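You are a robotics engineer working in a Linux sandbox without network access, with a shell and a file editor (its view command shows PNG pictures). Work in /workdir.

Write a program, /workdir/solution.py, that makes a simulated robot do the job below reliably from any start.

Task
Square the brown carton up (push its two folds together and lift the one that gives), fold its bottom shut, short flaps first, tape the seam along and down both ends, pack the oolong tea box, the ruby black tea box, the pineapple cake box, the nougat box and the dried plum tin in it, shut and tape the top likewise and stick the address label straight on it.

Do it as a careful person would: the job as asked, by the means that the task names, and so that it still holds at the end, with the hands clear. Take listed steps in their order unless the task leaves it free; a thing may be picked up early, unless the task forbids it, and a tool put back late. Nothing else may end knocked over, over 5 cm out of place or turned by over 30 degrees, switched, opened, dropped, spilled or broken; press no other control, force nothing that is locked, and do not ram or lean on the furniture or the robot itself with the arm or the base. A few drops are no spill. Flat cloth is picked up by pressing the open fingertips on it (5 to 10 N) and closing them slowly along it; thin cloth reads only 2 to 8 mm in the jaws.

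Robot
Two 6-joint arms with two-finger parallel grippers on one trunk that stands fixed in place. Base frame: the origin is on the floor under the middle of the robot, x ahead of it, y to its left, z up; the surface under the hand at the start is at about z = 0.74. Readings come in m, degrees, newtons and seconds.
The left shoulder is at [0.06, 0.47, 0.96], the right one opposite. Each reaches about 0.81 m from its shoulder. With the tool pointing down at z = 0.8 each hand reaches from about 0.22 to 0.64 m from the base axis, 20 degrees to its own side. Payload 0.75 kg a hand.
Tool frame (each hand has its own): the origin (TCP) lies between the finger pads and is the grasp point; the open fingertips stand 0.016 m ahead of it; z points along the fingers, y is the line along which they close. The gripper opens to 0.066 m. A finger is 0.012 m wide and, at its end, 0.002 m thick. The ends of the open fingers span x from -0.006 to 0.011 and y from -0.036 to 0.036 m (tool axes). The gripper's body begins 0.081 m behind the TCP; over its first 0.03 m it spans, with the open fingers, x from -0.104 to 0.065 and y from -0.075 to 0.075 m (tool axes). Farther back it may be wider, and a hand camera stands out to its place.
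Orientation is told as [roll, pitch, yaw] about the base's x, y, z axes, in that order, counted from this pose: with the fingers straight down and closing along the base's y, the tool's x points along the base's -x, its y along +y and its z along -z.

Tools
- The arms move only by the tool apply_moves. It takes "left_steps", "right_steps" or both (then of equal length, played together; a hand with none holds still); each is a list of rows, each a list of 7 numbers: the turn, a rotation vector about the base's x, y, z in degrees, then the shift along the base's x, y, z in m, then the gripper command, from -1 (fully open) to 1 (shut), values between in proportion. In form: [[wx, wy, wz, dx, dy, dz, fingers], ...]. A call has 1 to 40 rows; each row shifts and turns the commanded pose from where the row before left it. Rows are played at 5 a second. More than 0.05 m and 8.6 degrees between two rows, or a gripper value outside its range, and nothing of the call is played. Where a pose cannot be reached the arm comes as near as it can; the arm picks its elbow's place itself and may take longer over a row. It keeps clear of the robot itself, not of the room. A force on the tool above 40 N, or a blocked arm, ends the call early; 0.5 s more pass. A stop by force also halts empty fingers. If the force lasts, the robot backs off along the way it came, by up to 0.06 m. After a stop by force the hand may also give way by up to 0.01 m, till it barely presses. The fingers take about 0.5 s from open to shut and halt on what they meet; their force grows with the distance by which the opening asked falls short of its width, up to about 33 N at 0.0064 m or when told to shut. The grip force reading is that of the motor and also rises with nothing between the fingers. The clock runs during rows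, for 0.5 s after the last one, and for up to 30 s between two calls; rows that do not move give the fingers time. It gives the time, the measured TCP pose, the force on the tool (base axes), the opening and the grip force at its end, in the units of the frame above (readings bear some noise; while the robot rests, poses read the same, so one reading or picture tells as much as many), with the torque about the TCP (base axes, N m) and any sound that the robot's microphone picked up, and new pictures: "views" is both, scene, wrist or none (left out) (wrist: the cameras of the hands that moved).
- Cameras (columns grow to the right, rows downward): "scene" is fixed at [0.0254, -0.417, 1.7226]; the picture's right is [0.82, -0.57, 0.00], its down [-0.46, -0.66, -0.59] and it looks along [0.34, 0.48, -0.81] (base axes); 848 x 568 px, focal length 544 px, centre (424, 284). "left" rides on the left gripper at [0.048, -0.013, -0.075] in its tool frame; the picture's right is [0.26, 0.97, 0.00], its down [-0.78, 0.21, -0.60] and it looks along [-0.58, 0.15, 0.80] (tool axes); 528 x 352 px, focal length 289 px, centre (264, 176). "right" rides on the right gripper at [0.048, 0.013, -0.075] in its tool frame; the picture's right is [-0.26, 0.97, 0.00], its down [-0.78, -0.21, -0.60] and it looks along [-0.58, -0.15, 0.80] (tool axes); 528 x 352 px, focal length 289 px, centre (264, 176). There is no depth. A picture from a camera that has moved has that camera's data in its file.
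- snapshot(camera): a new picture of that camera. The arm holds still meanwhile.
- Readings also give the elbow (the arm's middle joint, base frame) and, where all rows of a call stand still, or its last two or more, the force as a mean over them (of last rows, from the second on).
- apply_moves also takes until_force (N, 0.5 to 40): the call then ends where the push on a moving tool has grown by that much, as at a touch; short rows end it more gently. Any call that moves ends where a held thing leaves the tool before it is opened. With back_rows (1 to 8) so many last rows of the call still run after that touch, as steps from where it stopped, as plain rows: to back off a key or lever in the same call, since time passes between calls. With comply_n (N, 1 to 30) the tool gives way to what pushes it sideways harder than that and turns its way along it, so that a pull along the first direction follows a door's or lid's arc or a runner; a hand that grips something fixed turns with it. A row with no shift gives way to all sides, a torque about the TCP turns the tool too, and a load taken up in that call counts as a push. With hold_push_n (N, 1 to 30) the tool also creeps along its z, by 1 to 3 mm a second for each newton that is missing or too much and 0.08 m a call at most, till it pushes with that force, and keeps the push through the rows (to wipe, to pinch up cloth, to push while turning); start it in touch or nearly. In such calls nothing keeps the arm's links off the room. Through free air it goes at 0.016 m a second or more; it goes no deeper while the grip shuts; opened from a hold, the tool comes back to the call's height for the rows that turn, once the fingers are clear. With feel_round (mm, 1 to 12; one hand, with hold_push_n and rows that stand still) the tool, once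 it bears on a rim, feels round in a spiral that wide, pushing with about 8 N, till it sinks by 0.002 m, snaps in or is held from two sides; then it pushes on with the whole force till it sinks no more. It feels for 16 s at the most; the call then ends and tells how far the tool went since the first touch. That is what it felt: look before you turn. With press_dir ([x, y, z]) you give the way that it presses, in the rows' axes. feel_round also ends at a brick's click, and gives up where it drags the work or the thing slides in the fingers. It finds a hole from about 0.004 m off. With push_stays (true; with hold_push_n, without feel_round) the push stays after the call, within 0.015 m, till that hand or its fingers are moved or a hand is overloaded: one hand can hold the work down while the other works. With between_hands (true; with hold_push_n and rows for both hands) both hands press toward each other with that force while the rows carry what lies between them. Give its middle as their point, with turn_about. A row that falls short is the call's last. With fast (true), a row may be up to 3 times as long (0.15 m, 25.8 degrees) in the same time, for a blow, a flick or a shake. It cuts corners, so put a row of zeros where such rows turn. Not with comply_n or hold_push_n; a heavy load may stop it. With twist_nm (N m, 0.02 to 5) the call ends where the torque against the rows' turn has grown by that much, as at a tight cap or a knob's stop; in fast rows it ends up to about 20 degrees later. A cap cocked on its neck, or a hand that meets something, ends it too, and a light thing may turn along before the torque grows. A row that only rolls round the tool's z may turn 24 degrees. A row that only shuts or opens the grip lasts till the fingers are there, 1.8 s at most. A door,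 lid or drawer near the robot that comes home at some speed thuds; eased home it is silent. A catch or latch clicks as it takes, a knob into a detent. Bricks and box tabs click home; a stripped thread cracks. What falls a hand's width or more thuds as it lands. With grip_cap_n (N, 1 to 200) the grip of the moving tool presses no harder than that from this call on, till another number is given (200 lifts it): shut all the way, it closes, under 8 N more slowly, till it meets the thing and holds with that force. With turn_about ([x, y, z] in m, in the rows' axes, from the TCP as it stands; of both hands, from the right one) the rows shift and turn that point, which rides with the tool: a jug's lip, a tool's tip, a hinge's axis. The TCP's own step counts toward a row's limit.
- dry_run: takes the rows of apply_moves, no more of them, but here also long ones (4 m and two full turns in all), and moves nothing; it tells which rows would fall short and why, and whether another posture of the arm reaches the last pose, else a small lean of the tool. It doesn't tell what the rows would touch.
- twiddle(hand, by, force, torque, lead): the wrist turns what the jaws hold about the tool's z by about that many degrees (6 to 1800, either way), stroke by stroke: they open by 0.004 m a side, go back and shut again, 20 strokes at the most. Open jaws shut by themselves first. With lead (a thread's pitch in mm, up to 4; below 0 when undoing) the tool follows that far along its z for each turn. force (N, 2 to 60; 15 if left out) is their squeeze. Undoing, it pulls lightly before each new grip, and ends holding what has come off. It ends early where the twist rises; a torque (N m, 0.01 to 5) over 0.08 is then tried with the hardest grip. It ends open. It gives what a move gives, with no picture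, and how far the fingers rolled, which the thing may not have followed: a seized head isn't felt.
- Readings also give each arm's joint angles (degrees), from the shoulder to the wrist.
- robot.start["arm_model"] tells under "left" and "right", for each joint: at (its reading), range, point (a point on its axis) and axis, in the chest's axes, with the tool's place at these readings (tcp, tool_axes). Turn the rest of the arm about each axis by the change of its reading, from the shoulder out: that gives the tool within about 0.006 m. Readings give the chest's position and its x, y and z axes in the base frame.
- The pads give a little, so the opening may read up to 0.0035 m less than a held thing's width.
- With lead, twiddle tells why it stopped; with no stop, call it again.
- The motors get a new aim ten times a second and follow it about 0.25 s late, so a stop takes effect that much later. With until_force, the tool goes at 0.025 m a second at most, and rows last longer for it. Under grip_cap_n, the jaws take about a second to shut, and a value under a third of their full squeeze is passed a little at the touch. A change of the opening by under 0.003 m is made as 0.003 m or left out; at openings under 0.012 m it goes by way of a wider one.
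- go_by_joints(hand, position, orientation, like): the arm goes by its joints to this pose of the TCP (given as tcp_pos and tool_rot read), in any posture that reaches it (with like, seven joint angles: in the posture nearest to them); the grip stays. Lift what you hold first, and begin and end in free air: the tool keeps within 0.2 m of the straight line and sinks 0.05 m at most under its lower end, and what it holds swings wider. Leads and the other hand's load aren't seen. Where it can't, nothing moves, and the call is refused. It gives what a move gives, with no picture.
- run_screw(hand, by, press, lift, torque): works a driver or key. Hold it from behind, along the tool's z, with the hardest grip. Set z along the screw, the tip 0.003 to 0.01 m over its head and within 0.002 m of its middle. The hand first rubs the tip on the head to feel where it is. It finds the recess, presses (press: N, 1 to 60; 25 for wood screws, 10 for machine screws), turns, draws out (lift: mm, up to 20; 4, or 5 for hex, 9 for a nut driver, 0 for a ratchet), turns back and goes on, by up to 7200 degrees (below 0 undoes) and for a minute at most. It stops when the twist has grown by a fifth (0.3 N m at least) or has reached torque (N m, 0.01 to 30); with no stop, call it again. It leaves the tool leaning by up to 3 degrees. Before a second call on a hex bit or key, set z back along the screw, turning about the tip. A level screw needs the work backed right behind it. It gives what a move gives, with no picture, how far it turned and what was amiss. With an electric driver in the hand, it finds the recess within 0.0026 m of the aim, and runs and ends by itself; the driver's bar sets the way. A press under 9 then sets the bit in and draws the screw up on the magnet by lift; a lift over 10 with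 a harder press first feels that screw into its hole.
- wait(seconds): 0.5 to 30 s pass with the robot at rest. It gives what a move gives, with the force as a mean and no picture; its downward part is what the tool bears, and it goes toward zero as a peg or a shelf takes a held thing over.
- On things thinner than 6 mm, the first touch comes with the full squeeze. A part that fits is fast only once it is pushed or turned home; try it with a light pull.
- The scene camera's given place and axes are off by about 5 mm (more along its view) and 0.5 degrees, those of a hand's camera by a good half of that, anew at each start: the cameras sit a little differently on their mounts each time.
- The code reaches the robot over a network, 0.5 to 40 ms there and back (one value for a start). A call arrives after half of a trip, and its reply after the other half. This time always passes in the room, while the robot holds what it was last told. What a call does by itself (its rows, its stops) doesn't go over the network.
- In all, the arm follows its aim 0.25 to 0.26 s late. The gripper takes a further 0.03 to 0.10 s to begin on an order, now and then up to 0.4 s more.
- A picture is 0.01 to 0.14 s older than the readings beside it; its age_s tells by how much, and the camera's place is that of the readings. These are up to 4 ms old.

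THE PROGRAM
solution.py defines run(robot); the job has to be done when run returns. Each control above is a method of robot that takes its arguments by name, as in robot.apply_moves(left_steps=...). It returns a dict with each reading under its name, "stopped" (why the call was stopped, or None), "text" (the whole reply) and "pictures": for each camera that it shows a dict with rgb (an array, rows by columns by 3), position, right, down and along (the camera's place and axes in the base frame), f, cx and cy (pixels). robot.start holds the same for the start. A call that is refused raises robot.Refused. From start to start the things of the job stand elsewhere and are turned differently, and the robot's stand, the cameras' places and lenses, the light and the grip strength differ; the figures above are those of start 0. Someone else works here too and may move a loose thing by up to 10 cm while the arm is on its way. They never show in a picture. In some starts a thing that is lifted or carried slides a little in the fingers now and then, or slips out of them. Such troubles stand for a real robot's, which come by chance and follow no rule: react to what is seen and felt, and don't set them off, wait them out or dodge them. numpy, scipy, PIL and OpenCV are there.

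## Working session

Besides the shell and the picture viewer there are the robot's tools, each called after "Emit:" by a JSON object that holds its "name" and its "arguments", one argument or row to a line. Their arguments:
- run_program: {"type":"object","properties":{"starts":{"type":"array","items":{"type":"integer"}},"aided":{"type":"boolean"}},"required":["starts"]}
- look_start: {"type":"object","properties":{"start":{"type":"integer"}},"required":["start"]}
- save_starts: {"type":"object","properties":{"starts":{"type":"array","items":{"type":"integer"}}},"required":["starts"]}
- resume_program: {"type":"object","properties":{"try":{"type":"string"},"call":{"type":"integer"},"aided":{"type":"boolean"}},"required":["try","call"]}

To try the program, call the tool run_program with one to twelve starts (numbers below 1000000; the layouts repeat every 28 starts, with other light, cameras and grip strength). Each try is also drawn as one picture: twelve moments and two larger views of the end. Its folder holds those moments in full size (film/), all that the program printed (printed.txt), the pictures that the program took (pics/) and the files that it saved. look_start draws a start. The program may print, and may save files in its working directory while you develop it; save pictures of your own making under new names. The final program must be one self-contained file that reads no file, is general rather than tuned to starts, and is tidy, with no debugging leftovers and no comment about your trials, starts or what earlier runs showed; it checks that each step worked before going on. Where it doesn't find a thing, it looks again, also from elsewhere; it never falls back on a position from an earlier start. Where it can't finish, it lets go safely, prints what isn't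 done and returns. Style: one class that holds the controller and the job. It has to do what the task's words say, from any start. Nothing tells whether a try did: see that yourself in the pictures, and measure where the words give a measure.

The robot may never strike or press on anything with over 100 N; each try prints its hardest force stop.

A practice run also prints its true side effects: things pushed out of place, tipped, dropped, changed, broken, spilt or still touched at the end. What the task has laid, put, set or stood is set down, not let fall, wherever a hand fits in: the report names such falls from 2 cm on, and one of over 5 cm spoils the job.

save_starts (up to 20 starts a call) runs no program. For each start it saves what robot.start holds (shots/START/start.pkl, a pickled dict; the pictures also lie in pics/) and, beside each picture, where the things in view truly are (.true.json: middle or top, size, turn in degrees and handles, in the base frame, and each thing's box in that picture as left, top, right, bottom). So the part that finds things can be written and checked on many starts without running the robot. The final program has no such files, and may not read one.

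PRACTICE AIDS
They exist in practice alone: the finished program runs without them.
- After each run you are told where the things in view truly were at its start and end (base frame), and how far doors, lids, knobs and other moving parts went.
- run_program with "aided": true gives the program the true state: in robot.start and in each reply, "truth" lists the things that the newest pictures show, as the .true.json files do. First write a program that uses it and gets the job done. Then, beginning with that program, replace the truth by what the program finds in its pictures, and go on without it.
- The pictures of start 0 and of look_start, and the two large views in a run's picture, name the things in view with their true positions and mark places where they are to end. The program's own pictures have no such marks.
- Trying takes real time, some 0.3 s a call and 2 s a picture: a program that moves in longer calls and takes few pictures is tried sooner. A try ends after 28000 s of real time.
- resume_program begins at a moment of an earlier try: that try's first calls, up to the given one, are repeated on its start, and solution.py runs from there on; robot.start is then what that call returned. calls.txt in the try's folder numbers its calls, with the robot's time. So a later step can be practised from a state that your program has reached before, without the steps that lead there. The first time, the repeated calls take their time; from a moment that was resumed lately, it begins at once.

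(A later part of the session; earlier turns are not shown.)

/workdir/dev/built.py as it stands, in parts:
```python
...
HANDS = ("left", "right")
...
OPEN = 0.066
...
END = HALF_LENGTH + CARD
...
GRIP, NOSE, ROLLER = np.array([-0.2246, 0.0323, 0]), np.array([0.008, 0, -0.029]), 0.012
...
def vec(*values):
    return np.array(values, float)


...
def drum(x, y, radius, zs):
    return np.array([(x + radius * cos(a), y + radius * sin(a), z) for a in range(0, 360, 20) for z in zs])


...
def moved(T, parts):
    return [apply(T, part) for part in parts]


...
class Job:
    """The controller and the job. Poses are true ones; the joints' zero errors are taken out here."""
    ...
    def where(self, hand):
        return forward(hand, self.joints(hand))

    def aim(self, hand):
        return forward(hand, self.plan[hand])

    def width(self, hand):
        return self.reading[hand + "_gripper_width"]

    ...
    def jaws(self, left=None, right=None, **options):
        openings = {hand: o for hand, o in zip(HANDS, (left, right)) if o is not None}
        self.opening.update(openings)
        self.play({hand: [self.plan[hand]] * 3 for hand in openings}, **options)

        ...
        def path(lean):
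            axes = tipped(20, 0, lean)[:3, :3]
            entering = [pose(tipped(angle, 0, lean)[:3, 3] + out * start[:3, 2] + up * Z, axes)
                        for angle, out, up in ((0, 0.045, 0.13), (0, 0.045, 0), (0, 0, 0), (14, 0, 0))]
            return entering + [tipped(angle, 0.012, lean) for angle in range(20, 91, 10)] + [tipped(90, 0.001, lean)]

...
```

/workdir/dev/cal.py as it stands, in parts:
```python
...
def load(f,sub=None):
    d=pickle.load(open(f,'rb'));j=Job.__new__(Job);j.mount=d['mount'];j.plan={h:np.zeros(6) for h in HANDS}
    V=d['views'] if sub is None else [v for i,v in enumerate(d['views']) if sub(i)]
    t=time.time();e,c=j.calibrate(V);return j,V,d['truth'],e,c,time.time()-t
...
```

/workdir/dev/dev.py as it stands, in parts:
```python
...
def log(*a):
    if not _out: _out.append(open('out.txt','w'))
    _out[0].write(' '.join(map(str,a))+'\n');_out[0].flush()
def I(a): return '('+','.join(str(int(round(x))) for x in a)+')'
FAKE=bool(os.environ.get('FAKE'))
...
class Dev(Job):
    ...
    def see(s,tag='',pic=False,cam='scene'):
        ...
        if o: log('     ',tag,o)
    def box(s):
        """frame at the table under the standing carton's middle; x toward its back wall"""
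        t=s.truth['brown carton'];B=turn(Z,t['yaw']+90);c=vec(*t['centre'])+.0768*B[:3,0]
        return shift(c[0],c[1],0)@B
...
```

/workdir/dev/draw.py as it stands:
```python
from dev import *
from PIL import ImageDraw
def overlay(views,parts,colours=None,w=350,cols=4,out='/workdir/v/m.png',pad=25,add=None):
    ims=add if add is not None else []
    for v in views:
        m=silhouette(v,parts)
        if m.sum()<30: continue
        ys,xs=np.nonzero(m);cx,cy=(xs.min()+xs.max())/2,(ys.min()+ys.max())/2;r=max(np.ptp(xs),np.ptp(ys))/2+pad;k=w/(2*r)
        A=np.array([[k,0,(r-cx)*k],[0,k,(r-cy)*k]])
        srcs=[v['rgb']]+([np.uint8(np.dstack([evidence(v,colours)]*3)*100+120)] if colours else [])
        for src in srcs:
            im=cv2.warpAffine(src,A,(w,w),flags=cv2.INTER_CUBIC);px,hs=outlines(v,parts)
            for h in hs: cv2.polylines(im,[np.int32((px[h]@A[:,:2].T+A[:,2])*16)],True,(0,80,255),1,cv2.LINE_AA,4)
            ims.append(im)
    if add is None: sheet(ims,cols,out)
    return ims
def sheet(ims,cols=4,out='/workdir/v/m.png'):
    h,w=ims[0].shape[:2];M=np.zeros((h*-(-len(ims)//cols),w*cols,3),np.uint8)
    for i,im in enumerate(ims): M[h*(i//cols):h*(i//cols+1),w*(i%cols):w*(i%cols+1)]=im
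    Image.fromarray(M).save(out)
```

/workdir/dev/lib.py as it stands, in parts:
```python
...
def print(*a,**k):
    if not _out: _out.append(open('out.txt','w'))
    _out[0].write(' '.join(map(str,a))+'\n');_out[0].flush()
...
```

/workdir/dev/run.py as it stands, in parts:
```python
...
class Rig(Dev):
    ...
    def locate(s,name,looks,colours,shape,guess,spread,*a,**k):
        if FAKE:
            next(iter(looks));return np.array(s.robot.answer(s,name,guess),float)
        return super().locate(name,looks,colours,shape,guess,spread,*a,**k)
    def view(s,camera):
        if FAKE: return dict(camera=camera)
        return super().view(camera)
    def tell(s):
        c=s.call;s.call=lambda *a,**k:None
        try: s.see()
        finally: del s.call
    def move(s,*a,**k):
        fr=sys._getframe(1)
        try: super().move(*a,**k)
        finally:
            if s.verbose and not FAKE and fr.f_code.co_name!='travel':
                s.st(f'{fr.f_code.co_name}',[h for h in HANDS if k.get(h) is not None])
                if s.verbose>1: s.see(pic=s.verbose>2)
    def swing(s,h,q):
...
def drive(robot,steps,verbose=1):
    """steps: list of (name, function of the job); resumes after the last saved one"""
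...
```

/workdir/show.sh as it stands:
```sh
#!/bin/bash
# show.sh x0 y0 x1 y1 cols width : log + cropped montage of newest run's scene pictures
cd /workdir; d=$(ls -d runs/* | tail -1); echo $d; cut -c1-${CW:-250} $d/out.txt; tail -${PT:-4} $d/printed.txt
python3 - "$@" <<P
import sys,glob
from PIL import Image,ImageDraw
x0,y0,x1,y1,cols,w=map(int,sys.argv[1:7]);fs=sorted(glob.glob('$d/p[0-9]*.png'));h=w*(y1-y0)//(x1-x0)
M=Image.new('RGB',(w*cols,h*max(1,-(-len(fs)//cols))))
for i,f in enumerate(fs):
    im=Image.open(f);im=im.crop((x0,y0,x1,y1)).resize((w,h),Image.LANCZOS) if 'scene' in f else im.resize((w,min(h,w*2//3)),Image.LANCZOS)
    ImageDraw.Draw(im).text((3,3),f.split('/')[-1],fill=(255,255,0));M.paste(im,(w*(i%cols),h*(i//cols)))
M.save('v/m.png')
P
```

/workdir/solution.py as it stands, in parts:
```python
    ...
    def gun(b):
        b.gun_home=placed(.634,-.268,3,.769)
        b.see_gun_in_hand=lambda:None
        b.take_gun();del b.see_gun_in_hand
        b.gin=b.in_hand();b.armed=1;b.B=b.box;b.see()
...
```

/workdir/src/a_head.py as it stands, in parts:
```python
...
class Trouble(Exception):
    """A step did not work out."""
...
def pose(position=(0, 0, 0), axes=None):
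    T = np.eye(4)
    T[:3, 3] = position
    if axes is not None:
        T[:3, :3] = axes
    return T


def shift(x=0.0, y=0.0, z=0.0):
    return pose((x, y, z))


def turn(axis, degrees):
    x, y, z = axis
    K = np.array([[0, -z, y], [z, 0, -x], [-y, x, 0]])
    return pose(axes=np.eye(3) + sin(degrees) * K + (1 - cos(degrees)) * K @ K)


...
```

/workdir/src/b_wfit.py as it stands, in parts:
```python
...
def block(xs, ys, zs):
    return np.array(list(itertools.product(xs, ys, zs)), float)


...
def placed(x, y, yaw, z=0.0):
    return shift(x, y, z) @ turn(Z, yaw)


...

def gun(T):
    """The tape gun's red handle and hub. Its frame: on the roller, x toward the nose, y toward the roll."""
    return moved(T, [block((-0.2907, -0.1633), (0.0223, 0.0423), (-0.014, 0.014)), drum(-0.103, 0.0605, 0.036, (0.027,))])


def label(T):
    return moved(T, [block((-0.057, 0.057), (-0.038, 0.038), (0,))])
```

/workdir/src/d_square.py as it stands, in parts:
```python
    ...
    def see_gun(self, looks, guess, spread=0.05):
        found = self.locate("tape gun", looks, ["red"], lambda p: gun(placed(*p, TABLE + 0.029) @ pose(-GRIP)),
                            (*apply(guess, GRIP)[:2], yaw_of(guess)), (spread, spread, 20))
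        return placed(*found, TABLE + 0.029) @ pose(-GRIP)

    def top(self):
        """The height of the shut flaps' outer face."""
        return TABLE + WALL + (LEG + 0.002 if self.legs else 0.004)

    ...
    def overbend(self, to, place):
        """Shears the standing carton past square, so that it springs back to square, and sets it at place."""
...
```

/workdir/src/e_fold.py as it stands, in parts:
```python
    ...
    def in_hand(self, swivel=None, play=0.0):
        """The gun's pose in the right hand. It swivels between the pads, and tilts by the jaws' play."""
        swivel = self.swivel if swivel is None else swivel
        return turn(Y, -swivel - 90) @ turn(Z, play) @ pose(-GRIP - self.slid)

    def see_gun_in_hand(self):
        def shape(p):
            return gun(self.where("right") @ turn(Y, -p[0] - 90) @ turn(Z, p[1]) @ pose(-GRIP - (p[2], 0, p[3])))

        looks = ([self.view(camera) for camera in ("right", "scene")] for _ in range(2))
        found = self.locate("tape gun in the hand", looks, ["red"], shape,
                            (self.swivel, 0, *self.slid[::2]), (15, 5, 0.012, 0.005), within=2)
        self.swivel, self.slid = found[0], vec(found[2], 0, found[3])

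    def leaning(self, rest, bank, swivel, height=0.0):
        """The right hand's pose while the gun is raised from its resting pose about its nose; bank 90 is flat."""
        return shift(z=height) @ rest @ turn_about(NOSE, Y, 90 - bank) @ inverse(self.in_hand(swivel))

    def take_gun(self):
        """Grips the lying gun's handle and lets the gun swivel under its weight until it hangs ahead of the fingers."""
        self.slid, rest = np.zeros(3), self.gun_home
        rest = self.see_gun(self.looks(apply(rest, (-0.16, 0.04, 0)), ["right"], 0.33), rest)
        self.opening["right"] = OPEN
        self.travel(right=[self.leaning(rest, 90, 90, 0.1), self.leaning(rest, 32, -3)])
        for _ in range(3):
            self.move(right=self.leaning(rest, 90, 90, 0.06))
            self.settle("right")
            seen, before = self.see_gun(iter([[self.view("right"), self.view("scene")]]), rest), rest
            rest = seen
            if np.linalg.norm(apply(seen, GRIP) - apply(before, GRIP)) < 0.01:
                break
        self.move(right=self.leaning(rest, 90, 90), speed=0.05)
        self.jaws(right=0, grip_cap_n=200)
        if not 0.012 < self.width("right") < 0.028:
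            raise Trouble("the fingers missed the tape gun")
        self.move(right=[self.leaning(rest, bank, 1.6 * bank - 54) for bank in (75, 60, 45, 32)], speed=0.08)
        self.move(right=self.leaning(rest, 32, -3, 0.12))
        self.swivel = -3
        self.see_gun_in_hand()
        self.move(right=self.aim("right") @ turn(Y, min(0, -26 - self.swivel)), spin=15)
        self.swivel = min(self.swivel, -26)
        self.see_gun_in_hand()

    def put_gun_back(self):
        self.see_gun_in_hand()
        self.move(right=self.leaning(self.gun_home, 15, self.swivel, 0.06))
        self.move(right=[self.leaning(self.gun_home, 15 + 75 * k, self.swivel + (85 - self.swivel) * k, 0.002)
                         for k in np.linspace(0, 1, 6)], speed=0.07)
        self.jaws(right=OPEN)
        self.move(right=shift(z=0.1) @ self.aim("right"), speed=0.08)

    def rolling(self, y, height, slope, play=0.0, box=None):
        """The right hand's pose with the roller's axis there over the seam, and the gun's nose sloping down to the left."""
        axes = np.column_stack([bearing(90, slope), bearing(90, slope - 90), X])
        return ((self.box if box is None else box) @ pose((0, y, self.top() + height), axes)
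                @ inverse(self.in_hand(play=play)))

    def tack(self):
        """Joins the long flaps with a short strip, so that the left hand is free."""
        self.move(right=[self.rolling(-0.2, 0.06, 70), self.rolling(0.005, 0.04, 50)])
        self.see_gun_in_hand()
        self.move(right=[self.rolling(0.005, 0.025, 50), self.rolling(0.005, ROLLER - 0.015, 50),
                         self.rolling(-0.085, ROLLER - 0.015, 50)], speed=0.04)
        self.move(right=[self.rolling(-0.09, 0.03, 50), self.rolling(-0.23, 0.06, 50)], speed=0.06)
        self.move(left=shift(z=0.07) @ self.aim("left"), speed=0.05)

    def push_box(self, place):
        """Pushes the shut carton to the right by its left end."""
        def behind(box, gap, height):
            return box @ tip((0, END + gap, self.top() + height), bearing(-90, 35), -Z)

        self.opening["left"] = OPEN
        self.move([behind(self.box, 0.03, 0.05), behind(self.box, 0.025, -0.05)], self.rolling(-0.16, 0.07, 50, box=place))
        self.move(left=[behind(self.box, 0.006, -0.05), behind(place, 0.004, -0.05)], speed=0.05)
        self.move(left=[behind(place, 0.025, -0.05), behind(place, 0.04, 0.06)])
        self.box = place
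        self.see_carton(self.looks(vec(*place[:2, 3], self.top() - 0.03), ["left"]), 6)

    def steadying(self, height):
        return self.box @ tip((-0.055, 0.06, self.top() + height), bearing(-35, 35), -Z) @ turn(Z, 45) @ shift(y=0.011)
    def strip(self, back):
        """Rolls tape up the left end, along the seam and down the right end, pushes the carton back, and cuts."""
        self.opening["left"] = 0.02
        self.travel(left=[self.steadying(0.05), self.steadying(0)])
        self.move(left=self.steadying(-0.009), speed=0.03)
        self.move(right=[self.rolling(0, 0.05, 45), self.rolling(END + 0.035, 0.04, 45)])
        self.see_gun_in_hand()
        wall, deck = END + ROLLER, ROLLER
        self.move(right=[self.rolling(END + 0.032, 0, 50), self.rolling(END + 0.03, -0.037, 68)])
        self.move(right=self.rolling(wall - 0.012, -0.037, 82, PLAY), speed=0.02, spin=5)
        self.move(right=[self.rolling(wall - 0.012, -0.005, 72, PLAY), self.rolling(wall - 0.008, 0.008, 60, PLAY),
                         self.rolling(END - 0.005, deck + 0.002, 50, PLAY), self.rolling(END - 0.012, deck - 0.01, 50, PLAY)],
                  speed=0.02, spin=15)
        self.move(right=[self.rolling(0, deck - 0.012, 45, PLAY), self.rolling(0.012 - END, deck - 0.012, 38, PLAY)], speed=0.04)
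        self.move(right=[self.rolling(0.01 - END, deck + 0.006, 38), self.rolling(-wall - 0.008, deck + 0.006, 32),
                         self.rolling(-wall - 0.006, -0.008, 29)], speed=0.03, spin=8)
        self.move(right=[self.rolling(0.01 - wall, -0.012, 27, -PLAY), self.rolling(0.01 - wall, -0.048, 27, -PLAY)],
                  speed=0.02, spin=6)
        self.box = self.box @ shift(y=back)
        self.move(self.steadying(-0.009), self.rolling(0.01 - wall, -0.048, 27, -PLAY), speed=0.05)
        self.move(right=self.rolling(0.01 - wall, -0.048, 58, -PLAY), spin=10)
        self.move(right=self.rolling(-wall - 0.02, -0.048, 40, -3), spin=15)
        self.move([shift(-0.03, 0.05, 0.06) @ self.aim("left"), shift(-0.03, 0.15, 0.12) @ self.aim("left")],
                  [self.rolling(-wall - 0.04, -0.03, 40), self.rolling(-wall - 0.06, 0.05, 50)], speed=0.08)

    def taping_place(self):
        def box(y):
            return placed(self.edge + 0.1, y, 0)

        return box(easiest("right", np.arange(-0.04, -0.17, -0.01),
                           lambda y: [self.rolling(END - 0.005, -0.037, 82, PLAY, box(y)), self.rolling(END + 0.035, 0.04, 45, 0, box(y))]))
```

Emit:
{"name": "resume_program", "arguments": {
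  "try": "070_start0",
  "call": 177,
  "aided": true
}}

```text
start 0: the program ran to its end; ended at 248 s after 20 calls; force stops 0; side effects: parcel back bottom is still touched; parcel front bottom is still touched; parcel gun is still touched; picture: runs/071_start0/film.png
truly, at the start (base frame, m): brown carton middle [0.47, 0.155, 0.742], turned -90.0 degrees; oolong tea box middle [0.555, 0.452, 0.766], turned -92.0 degrees; brown carton inside top [0.425, 0.155, 0.818], turned -90.0 degrees; ruby black tea box middle [0.551, 0.358, 0.766], turned -92.0 degrees; pineapple cake box middle [0.442, 0.456, 0.764], turned -92.0 degrees; nougat box middle [0.438, 0.362, 0.764], turned -92.0 degrees; dried plum tin middle [0.343, 0.413, 0.766], turned -92.0 degrees; address label middle [0.419, -0.387, 0.815], turned -91.0 degrees; label feeder middle [0.445, -0.388, 0.777], turned -91.0 degrees; white parts board middle [0.455, 0.409, 0.743], turned -92.0 degrees; brown carton left bottom flap middle [0.385, 0.19, 0.748], turned to 0.0 degrees (shut 90.0, open 0.0); brown carton front bottom flap middle [0.381, 0.155, 0.742], turned to 0.0 degrees (shut 90.0, open 0.0); brown carton left wall middle [0.47, 0.19, 0.748], turned to 2.0 degrees (shut 90.0, open 0.0); red tape gun middle [0.492, -0.218, 0.769], turned 3.0 degrees; brown carton left top flap middle [0.555, 0.19, 0.748], turned to 0.0 degrees (shut 90.0, open 0.0); brown carton front top flap middle [0.559, 0.155, 0.742], turned to 0.0 degrees (shut 90.0, open 0.0)
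truly, at the end (base frame, m): brown carton middle [0.31, 0.016, 0.866], turned -86.0 degrees; oolong tea box middle [0.555, 0.452, 0.766], turned -92.0 degrees; brown carton inside top [0.387, 0.021, 0.911], turned -86.0 degrees; ruby black tea box middle [0.551, 0.358, 0.766], turned -92.0 degrees; pineapple cake box middle [0.442, 0.456, 0.764], turned -92.0 degrees; nougat box middle [0.438, 0.362, 0.764], turned -92.0 degrees; dried plum tin middle [0.343, 0.413, 0.766], turned -92.0 degrees; address label middle [0.419, -0.387, 0.815], turned -91.0 degrees; brown carton left bottom flap middle [0.382, 0.096, 0.913], turned to 90.0 degrees (shut 90.0, open 0.0); brown carton left wall middle [0.379, 0.134, 0.866], turned to 91.2 degrees (shut 90.0, open 0.0); brown carton back bottom flap middle [0.425, 0.027, 0.917], turned to 90.3 degrees (shut 90.0, open 0.0); brown carton front bottom flap middle [0.348, 0.018, 0.917], turned to 90.3 degrees (shut 90.0, open 0.0); red tape gun middle [0.405, -0.171, 1.067], turned 100.0 degrees; brown carton right bottom flap middle [0.391, -0.051, 0.913], turned to 90.0 degrees (shut 90.0, open 0.0); brown carton front top flap middle [0.311, 0.016, 0.778], turned to 1.4 degrees (shut 90.0, open 0.0); brown carton right wall middle [0.395, -0.089, 0.866], turned to 91.2 degrees (shut 90.0, open 0.0)
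truly, parts that move: brown carton left bottom flap turns from 90 (shut) to 0 (open) degrees: 0 at the start, -1 to 134.2 on the way, 90 at the end; brown carton front bottom flap turns from 90 (shut) to 0 (open) degrees: 0 at the start, -1 to 90.3 on the way, 90.3 at the end; brown carton left wall turns from 90 (shut) to 0 (open) degrees: 2 at the start, 2 to 91.2 on the way, 91.2 at the end; brown carton left top flap turns from 90 (shut) to 0 (open) degrees: 0 at the start, 0 to 0 on the way, 0 at the end; brown carton front top flap turns from 90 (shut) to 0 (open) degrees: 0 at the start, 0 to 1.4 on the way, 1.4 at the end; brown carton right bottom flap turns from 90 (shut) to 0 (open) degrees: 0 at the start, 0 to 134 on the way, 90 at the end; brown carton back bottom flap turns from 90 (shut) to 0 (open) degrees: -1.2 at the start, -1.4 to 90.3 on the way, 90.3 at the end; brown carton right wall turns from 90 (shut) to 0 (open) degrees: 90.4 at the start, 89 to 91.2 on the way, 91.2 at the end
```

```bash
cd /workdir && cat runs/071*/out.txt; cat > /tmp/t4.py <<'E'
import sys,glob;sys.path.insert(0,'/workdir/dev')
from draw import *
def G(T): return gun(T)+moved(T,[drum(-.1025,.0602,.0545,(-.024,.0235))])
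ims=[]
for n in sorted(glob.glob('/workdir/runs/071_start0/g*.pkl')):
    d=pickle.load(open(n,'rb'));gi=d['gin']
    s2=lambda v:G(d['T']@turn(Y,-v[0]-90)@turn(Z,v[1])@pose(-GRIP-(v[2],0,v[3])))
    for V in (d['views'],d['views'][::2]):
        v,q,sd=fit(V,['red','amber'],s2,(-30,0,-.02,-.005),(8,3,.012,.008));P=turn(Y,-v[0]-90)@turn(Z,v[1])@pose(-GRIP-(v[2],0,v[3]))
        print(v,round(q,2),sd,I(P[:3,3]*1000),I(gi[:3,3]*1000))
        if len(V)==3: overlay(V,s2(v),['red','amber'],add=ims,w=240)
sheet(ims,6)
E
python3 /tmp/t4.py
```

```text
       carton(310,16,866,-86,90) Kbf=90 fbf=90 lbf=90 rbf=90 GUN (-5,-211,953) phi=52 bank=-3 skew=-4 | b=-31 p=-0.6 in(119,-34,221)
       GUN (-6,-189,945) phi=42 bank=-2 skew=-5 | b=-31 p=-0.9 in(120,-35,221)
       GUN (-6,-142,953) phi=47 bank=-3 skew=-4 | b=-31 p=-1.3 in(120,-36,220)
       GUN (-5,-110,940) phi=38 bank=-2 skew=-5 | b=-31 p=-1.5 in(119,-37,221)
SAVED pics call 197
[-31.3836  -1.0648  -0.0217  -0.0143] 0.44 [0.324  0.1998 0.0002 0.0006] (116,-37,217) (119,-34,221)
[-32.0264  -0.6436  -0.0183  -0.0135] 0.39 [0.4699 0.2049 0.0004 0.0006] (117,-35,213) (119,-34,221)
[-32.3843  -0.9626  -0.022   -0.0136] 0.43 [0.3393 0.2473 0.0003 0.0006] (120,-36,215) (120,-35,221)
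[-34.6987  -0.3238  -0.0176  -0.014 ] 0.38 [0.4705 0.2152 0.0004 0.0006] (126,-34,207) (120,-35,221)
[-31.4371  -0.6549  -0.0221  -0.0116] 0.37 [0.3098 0.1875 0.0002 0.0007] (119,-35,216) (120,-36,220)
[-34.4335  -0.6592  -0.0185  -0.0146] 0.31 [0.4728 0.2372 0.0003 0.0007] (125,-35,208) (120,-36,220)
[-33.5228  -0.96    -0.021   -0.0147] 0.39 [0.3367 0.2096 0.0003 0.0005] (123,-36,212) (119,-37,221)
[-35.5776  -0.2889  -0.0162  -0.0147] 0.37 [0.443  0.1919 0.0004 0.0005] (128,-34,204) (119,-37,221)
```

View /workdir/v/m.png

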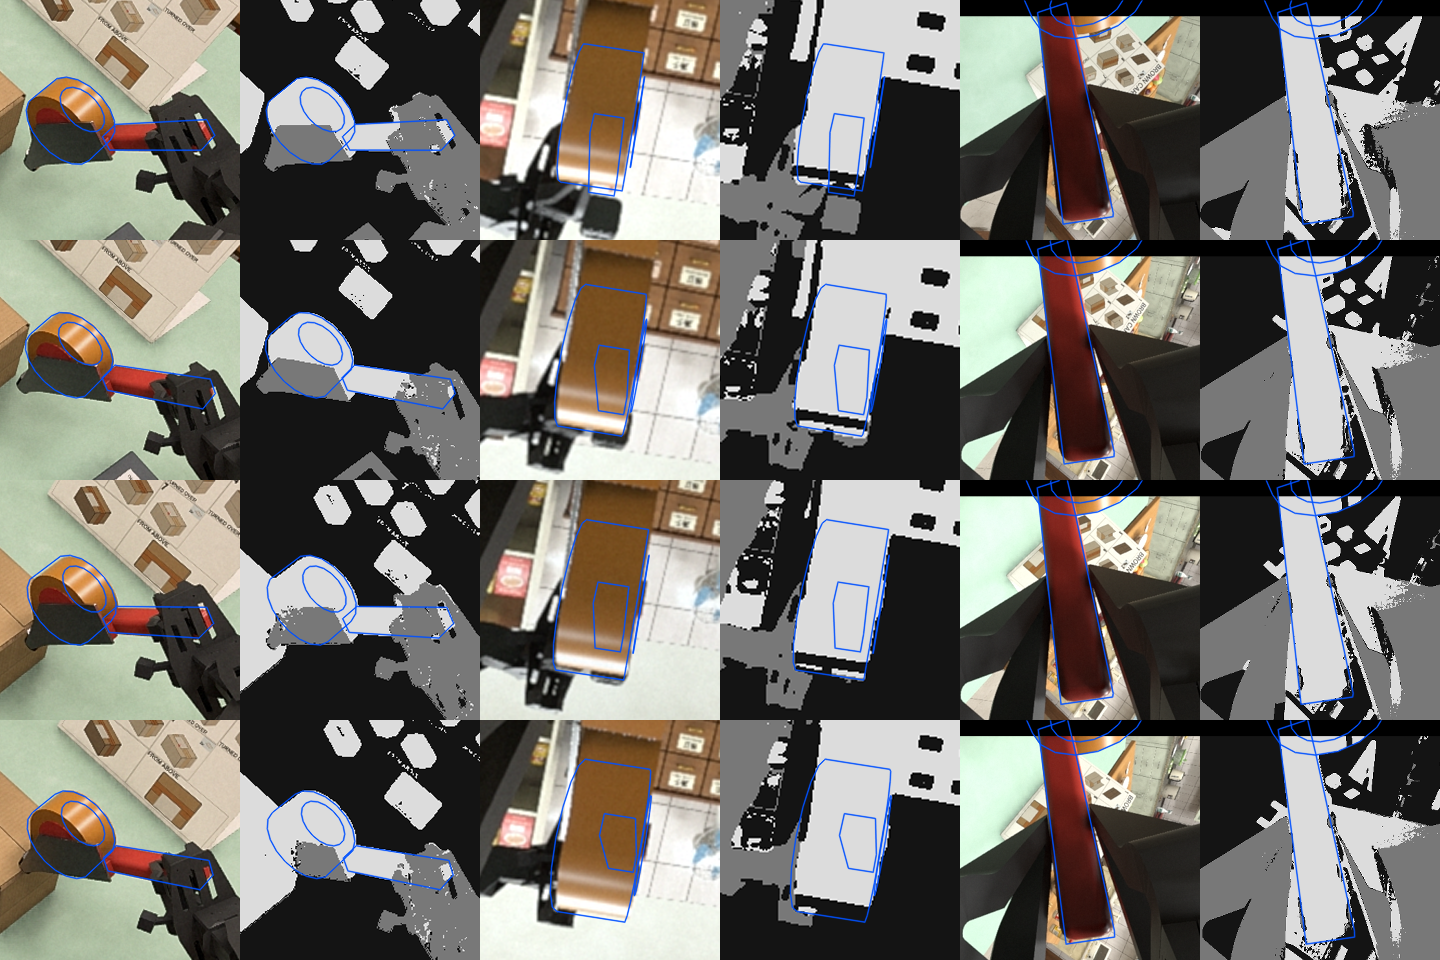

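```bash
cd /workdir && python3 - <<'E'
s=open('src/b_wfit.py').read()
old=s[s.index("def gun(T)"):s.index("def label")]
s=s.replace(old,'''def gun(T):
    """The tape gun's red handle and amber roll. Its frame: on the roller, x toward the nose, y toward the roll."""
    return moved(T, [block((-0.288, -0.1633), (0.0223, 0.0423), (-0.014, 0.014)), drum(-0.1025, 0.0602, 0.0545, (-0.024, 0.024))])


''')
open('src/b_wfit.py','w').write(s)
s=open('src/d_square.py').read()
s=s.replace('''self.locate("tape gun", looks, ["red"], lambda p''','''self.locate("tape gun", looks, ["red", "amber"], lambda p''').replace("(spread, spread, 20))","(spread, spread, 20), least=0.4)")
open('src/d_square.py','w').write(s)
s=open('src/e_fold.py').read()
old=s[s.index("    def see_gun_in_hand"):s.index("    def leaning")]
s=s.replace(old,'''    def see_gun_in_hand(self):
        """Shows the gun to the cameras, beside the carton, and finds how it sits in the fingers."""
        def shape(p):
            return gun(self.where("right") @ turn(Y, -p[0] - 90) @ turn(Z, p[1]) @ pose(-GRIP - (p[2], 0, p[3])))

        def looks():
            for y, slope in ((-0.21, 45), (-0.19, 35), (-0.23, 55)):
                self.move(right=self.rolling(y, 0.06, slope), dwell=2)
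                yield [self.view(camera) for camera in (*HANDS, "scene")]

        if self.width("right") < 0.012:
            raise Trouble("the tape gun has slipped out")
        found = self.locate("tape gun in the hand", looks(), ["red", "amber"], shape,
                            (self.swivel, 0, *self.slid[::2]), (7, 3, 0.012, 0.005), within=2, least=0.28)
        self.swivel, self.slid = found[0], vec(found[2], 0, found[3])

''')
old=s[s.index("        self.move(right=self.leaning(rest, 32, -3, 0.12))"):s.index("    def rolling")]
s=s.replace(old,'''        self.move(right=self.leaning(rest, 32, -3, 0.12))
        hanging, tilt = self.aim("right"), 20
        self.swivel, self.slid = -29, vec(-0.02, 0, -0.012)
        for _ in range(3):
            self.move(right=hanging @ turn(Y, -tilt), spin=20)
            self.see_gun_in_hand()
            if self.swivel < -25:
                break
            tilt += self.swivel + 30

    def put_gun_back(self):
        self.slid[2] = 0
        self.move(right=self.leaning(self.gun_home, 15, self.swivel, 0.08))
        self.move(right=[self.leaning(self.gun_home, 15 + 75 * k, self.swivel + (80 - self.swivel) * k, 0.002)
                         for k in np.linspace(0, 1, 6)], speed=0.07)
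        self.jaws(right=OPEN)
        self.move(right=shift(z=0.1) @ self.aim("right"), speed=0.08)

''')
s=s.replace('''        self.move(right=[self.rolling(-0.2, 0.06, 70), self.rolling(0.005, 0.04, 50)])
        self.see_gun_in_hand()
''','''        self.move(right=self.rolling(0.005, 0.04, 50))
''')
s=s.replace('''        self.move(right=[self.rolling(0, 0.05, 45), self.rolling(END + 0.035, 0.04, 45)])
        self.see_gun_in_hand()
''','''        self.move(right=[self.rolling(0, 0.05, 45), self.rolling(END + 0.035, 0.04, 45)])
''')
s=s.replace('''self.top() - 0.03), ["left"]), 6)
''','''self.top() - 0.03), ["left"]), 6)
        self.see_gun_in_hand()
''')
s=s.replace("self.rolling(-0.16, 0.07, 50, box=place)","self.rolling(-0.21, 0.06, 45, box=place)")
open('src/e_fold.py','w').write(s)
s=open('dev/run.py').read()
s=s.replace("    def tell(s):","""    def see_gun_in_hand(s):
        super().see_gun_in_hand()
        if not FAKE and s.truth: s.gin=s.in_hand();log('   in hand',I(s.gin[:3,3]*1000));s.armed=1;s.B=s.box;s.see()
    def put_gun_back(s):
        s.armed=0;super().put_gun_back()
    def tell(s):""")
s=s.replace("if s.verbose>1: s.see(pic=s.verbose>2)","if s.verbose>1: s.B=getattr(s,'box',None);s.see(pic=s.verbose>2)")
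open('dev/run.py','w').write(s)
s=open('dev/dev.py').read()
s=s.replace("    def box(s):","    def truebox(s):")
open('dev/dev.py','w').write(s)
E
cat > solution.py <<'E'
import sys; sys.path.insert(0,'/workdir/dev')
from run import *
def run(robot):
    place=Job.folding_place
    def push(b):
        p=b.taping_place();log('# place',I(p[:2,3]*1000));b.push_box(p)
    def gunhome(b):
        if not hasattr(b,'gun_home'): b.gun_home=placed(.630,-.266,3,.769)
        b.take_gun()
    drive(robot,[('ready',Job.get_ready),('opened',Job.open_out),('stood',Job.stand_up),('square',lambda b:b.overbend(143,place(b))),
      ('short',Job.fold_short_flaps),('folded',Job.fold_long_flaps),('gun',gunhome),('tack',Job.tack),('pushed',push),('strip',lambda b:b.strip(place(b)[1,3]-b.box[1,3])),('gunback',Rig.put_gun_back)],dict(gun=0,tack=2,pushed=2,strip=3,gunback=2))
E
./build.sh; python3 dev/sim.py
```

```text
0 (0.47, 0.155, 0) 253s 95 calls {} ["FAILED pushed Trouble('the tape gun has slipped out') line [1040, 970]"] 0 swings 
1 (0.42, 0.205, 0) 258s 99 calls {} ["FAILED pushed Trouble('the tape gun has slipped out') line [1040, 970]"] 0 swings 
2 (0.47, 0.205, 1) 254s 95 calls {} ["FAILED pushed Trouble('the tape gun has slipped out') line [1040, 970]"] 0 swings 
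3 (0.52, 0.155, 0) 257s 96 calls {} ["FAILED pushed Trouble('the tape gun has slipped out') line [1040, 970]"] 2 swings 
4 (0.52, 0.155, 1) 258s 96 calls {} ["FAILED pushed Trouble('the tape gun has slipped out') line [1040, 970]"] 2 swings 
5 (0.42, 0.055, 1) 251s 95 calls {} ["FAILED pushed Trouble('the tape gun has slipped out') line [1040, 970]"] 0 swings 
6 (0.47, 0.005, 0) 251s 95 calls {} ["FAILED pushed Trouble('the tape gun has slipped out') line [1040, 970]"] 0 swings 
7 (0.47, 0.005, 1) 251s 95 calls {} ["FAILED pushed Trouble('the tape gun has slipped out') line [1040, 970]"] 0 swings 
8 (0.42, 0.105, 0) 253s 95 calls {} ["FAILED pushed Trouble('the tape gun has slipped out') line [1040, 970]"] 0 swings 
```

Emit:
{"name": "resume_program", "arguments": {
  "try": "070_start0",
  "call": 157,
  "aided": true
}}

```text
start 0: the program ran to its end; ended at 339 s after 75 calls; force stops 0; side effects: none; picture: runs/072_start0/film.png
truly, at the start (base frame, m): brown carton middle [0.47, 0.155, 0.742], turned -90.0 degrees; oolong tea box middle [0.555, 0.452, 0.766], turned -92.0 degrees; brown carton inside top [0.425, 0.155, 0.818], turned -90.0 degrees; ruby black tea box middle [0.551, 0.358, 0.766], turned -92.0 degrees; pineapple cake box middle [0.442, 0.456, 0.764], turned -92.0 degrees; nougat box middle [0.438, 0.362, 0.764], turned -92.0 degrees; dried plum tin middle [0.343, 0.413, 0.766], turned -92.0 degrees; address label middle [0.419, -0.387, 0.815], turned -91.0 degrees; label feeder middle [0.445, -0.388, 0.777], turned -91.0 degrees; white parts board middle [0.455, 0.409, 0.743], turned -92.0 degrees; brown carton left bottom flap middle [0.385, 0.19, 0.748], turned to 0.0 degrees (shut 90.0, open 0.0); brown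 carton front bottom flap middle [0.381, 0.155, 0.742], turned to 0.0 degrees (shut 90.0, open 0.0); brown carton left wall middle [0.47, 0.19, 0.748], turned to 2.0 degrees (shut 90.0, open 0.0); red tape gun middle [0.492, -0.218, 0.769], turned 3.0 degrees; brown carton left top flap middle [0.555, 0.19, 0.748], turned to 0.0 degrees (shut 90.0, open 0.0); brown carton front top flap middle [0.559, 0.155, 0.742], turned to 0.0 degrees (shut 90.0, open 0.0)
truly, at the end (base frame, m): brown carton middle [0.328, 0.052, 0.866], turned -83.0 degrees; oolong tea box middle [0.555, 0.452, 0.766], turned -92.0 degrees; brown carton inside top [0.404, 0.061, 0.911], turned -83.0 degrees; ruby black tea box middle [0.551, 0.358, 0.766], turned -92.0 degrees; pineapple cake box middle [0.442, 0.456, 0.764], turned -92.0 degrees; nougat box middle [0.438, 0.362, 0.764], turned -92.0 degrees; dried plum tin middle [0.343, 0.413, 0.766], turned -92.0 degrees; address label middle [0.419, -0.387, 0.815], turned -91.0 degrees; red tape gun middle [0.478, -0.22, 0.769], turned 3.0 degrees; label feeder middle [0.445, -0.388, 0.777], turned -91.0 degrees; brown carton right wall middle [0.418, -0.048, 0.866], turned to 91.1 degrees (shut 90.0, open 0.0); brown carton left bottom flap middle [0.395, 0.136, 0.913], turned to 90.0 degrees (shut 90.0, open 0.0); brown carton right top flap middle [0.418, -0.048, 0.782], turned to -0.0 degrees (shut 90.0, open 0.0); brown carton left wall middle [0.39, 0.174, 0.866], turned to 91.1 degrees (shut 90.0, open 0.0); brown carton right bottom flap middle [0.412, -0.01, 0.913], turned to 90.0 degrees (shut 90.0, open 0.0); brown carton front bottom flap middle [0.366, 0.056, 0.917], turned to 90.3 degrees (shut 90.0, open 0.0)
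truly, parts that move: brown carton left bottom flap turns from 90 (shut) to 0 (open) degrees: 0 at the start, -1 to 134.2 on the way, 90 at the end; brown carton front bottom flap turns from 90 (shut) to 0 (open) degrees: 0 at the start, -1 to 90.3 on the way, 90.3 at the end; brown carton left wall turns from 90 (shut) to 0 (open) degrees: 2 at the start, 2 to 91.2 on the way, 91.1 at the end; brown carton left top flap turns from 90 (shut) to 0 (open) degrees: 0 at the start, 0 to 0 on the way, 0 at the end; brown carton front top flap turns from 90 (shut) to 0 (open) degrees: 0 at the start, 0 to 1.9 on the way, 0.1 at the end; brown carton right bottom flap turns from 90 (shut) to 0 (open) degrees: 0 at the start, 0 to 134 on the way, 90 at the end; brown carton back bottom flap turns from 90 (shut) to 0 (open) degrees: -1.2 at the start, -1.4 to 90.3 on the way, 90.2 at the end; brown carton right wall turns from 90 (shut) to 0 (open) degrees: 90.4 at the start, 89 to 91.2 on the way, 91.1 at the end
```

```bash
cd /workdir && ./show.sh 330 150 730 470 4 350
```

```text
runs/072_start0
   fit1 red n2 (407,-243,2) q0.57 sd(1,0,0)
       carton(310,16,866,-86,90) Kbf=90 fbf=90 lbf=90 rbf=90 
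   fit2 red n2 (416,-243,3) q0.42 sd(1,0,0)
   fit3 red n3 (-27,-2,-10,-15) q0.41 sd(0,0,1,1)
   in hand (95,-32,215)
       GUN (10,-222,976) phi=47 bank=1 skew=1 | b=-27 p=-1.3 in(96,-37,217)
SAVED gun call 176
[177] 244s tack r:(382,-100,1150) e(2,4,-9) r(-2,0,0) F(-3,-4,-7) w22 
       GUN (0,0,942) phi=53 bank=1 skew=-0 | b=-26 p=-1.6 in(97,-37,215)
  [179] !! heard: rip, rip, rip
[179] 248s tack r:(386,-191,1122) e(1,2,6) r(1,0,-1) F(3,4,2) w22 
       GUN (2,-66,930) phi=46 bank=1 skew=1 | b=-26 p=3.2 in(97,-18,218)
  [181] !! heard: snap
[181] 252s tack r:(398,-341,1177) e(4,-3,-2) r(0,0,0) F(-3,0,-7) w22 
       GUN (3,-236,972) phi=52 bank=1 skew=-1 | b=-27 p=-1.2 in(95,-36,217)
[183] 254s tack l:(386,92,989) e(-3,-4,-1) r(0,1,-2) F(-1,0,-4) w41 
       GUN (3,-236,974) phi=52 bank=1 skew=-1 | b=-27 p=-1.2 in(95,-36,217)
SAVED tack call 184
# place (362,-140)
[185] 257s push_box 
       GUN (-45,-373,976) phi=47 bank=1 skew=3 | b=-27 p=-1.4 in(95,-37,217)
[187] 261s push_box l:(360,-14,877) e(-2,-3,-2) r(0,1,-1) F(-3,5,2) w66 
       carton(317,-139,866,-91,90) GUN (-45,-374,977) phi=47 bank=1 skew=3 | b=-27 p=-1.5 in(96,-38,217)
[189] 263s push_box l:(361,23,987) e(0,-2,-3) r(0,0,-1) F(-1,0,-2) w66 
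       GUN (-45,-374,977) phi=47 bank=1 skew=3 | b=-27 p=-1.4 in(96,-38,217)
   fit4 card n2 (396,-143,-1,93,92,91,95,90) q0.56 sd(0,1,0,1,5,4,6,6)
       GUN (-45,-374,977) phi=47 bank=1 skew=3 | b=-27 p=-1.4 in(96,-38,217)
[195] 269s looks r:(373,-501,1168) e(1,-6,1) r(-1,-1,0) F(-3,1,-7) w22 
       GUN (3,-220,972) phi=47 bank=1 skew=-1 | b=-27 p=-1.6 in(96,-38,217)
   fit5 red n3 (-27,-1,-10,-14) q0.41 sd(1,0,1,1)
       GUN (3,-220,972) phi=47 bank=1 skew=-1 | b=-27 p=-1.6 in(96,-38,217)
   in hand (96,-32,215)
       GUN (3,-220,972) phi=47 bank=1 skew=-1 | b=-27 p=-1.6 in(96,-38,217)
SAVED pushed call 200
[202] 274s strip l:(343,-77,939) e(1,-6,12) r(-1,-1,-1) F(-1,1,10) w20 
       carton(319,-140,866,-91,90) GUN (5,-220,973) phi=47 bank=1 skew=0 | b=-27 p=-1.4 in(95,-37,218)
[204] 278s strip r:(381,-136,1142) e(-2,1,-5) r(-2,0,0) F(-3,-4,-7) w22 
       GUN (-4,140,945) phi=48 bank=1 skew=-1 | b=-27 p=-1.5 in(98,-37,215)
[206] 280s strip r:(384,-56,1103) e(0,1,-9) r(-2,0,0) F(-3,-6,-8) w22 
       GUN (-2,133,870) phi=71 bank=1 skew=-2 | b=-27 p=-1.6 in(97,-37,214)
  [208] !! heard: rip
[208] 285s strip r:(378,-19,1112) e(-7,11,-7) r(1,1,0) F(-1,3,-4) w23 
       carton(317,-141,866,-92,90) GUN (-12,126,872) phi=82 bank=0 skew=0 | b=-27 p=5.6 in(99,-9,217)
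  [210] !! heard: rip, rip, rip
[210] 294s strip r:(379,-157,1126) e(-2,10,5) r(2,1,-1) F(2,8,2) w23 
       GUN (-5,118,925) phi=49 bank=1 skew=-1 | b=-27 p=5.7 in(100,-8,219)
  [212] !! heard: rip, rip, rip, rip, rip
[212] 301s strip r:(378,-407,1098) e(3,2,10) r(2,0,-1) F(0,3,4) w23 
       GUN (7,-92,930) phi=37 bank=2 skew=-0 | b=-27 p=5.3 in(97,-9,221)
[214] 306s strip r:(374,-466,1054) e(0,-2,2) r(0,-1,0) F(0,0,-2) w22 
       GUN (3,-134,903) phi=31 bank=1 skew=0 | b=-27 p=-2.2 in(98,-40,219)
  [216] !! heard: rip, rip
[216] 311s strip r:(376,-461,1009) e(2,-8,3) r(-2,-3,-1) F(2,-10,-1) w23 
       carton(324,-141,866,-87,90) GUN (14,-121,868) phi=28 bank=2 skew=2 | b=-27 p=-6.3 in(94,-57,218)
[218] 315s strip 
       carton(333,42,866,-82,90) GUN (14,-116,865) phi=28 bank=1 skew=2 | b=-26 p=-6.8 in(95,-58,216)
  [220] !! heard: snap
[220] 319s strip r:(386,-174,1085) e(5,-2,-2) r(-2,-1,0) F(-3,-9,-4) w23 
       carton(332,47,866,-82,90) GUN (12,-122,862) phi=60 bank=2 skew=2 | b=-26 p=-6.4 in(94,-57,216)
[222] 321s strip r:(380,-260,1043) e(1,5,-3) r(-1,0,0) F(5,2,-4) w23 
       GUN (2,-151,852) phi=45 bank=0 skew=1 | b=-26 p=-6.8 in(94,-58,216)
[224] 325s strip 
       carton(328,52,866,-83,90) GUN (3,-207,948) phi=58 bank=-0 skew=2 | b=-26 p=-6.4 in(94,-57,217)
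SAVED strip call 225
[226] 328s put_gun_back r:(601,-235,1050) e(-1,1,-13) r(-1,1,0) F(-6,-4,-7) w22 
[228] 335s put_gun_back r:(393,-245,771) e(0,1,0) r(0,0,0) F(-2,-2,1) w22 
[231] 339s put_gun_back r:(393,-244,872) e(0,2,1) r(0,0,0) F(-1,-1,-3) w66 
SAVED gunback call 232
```

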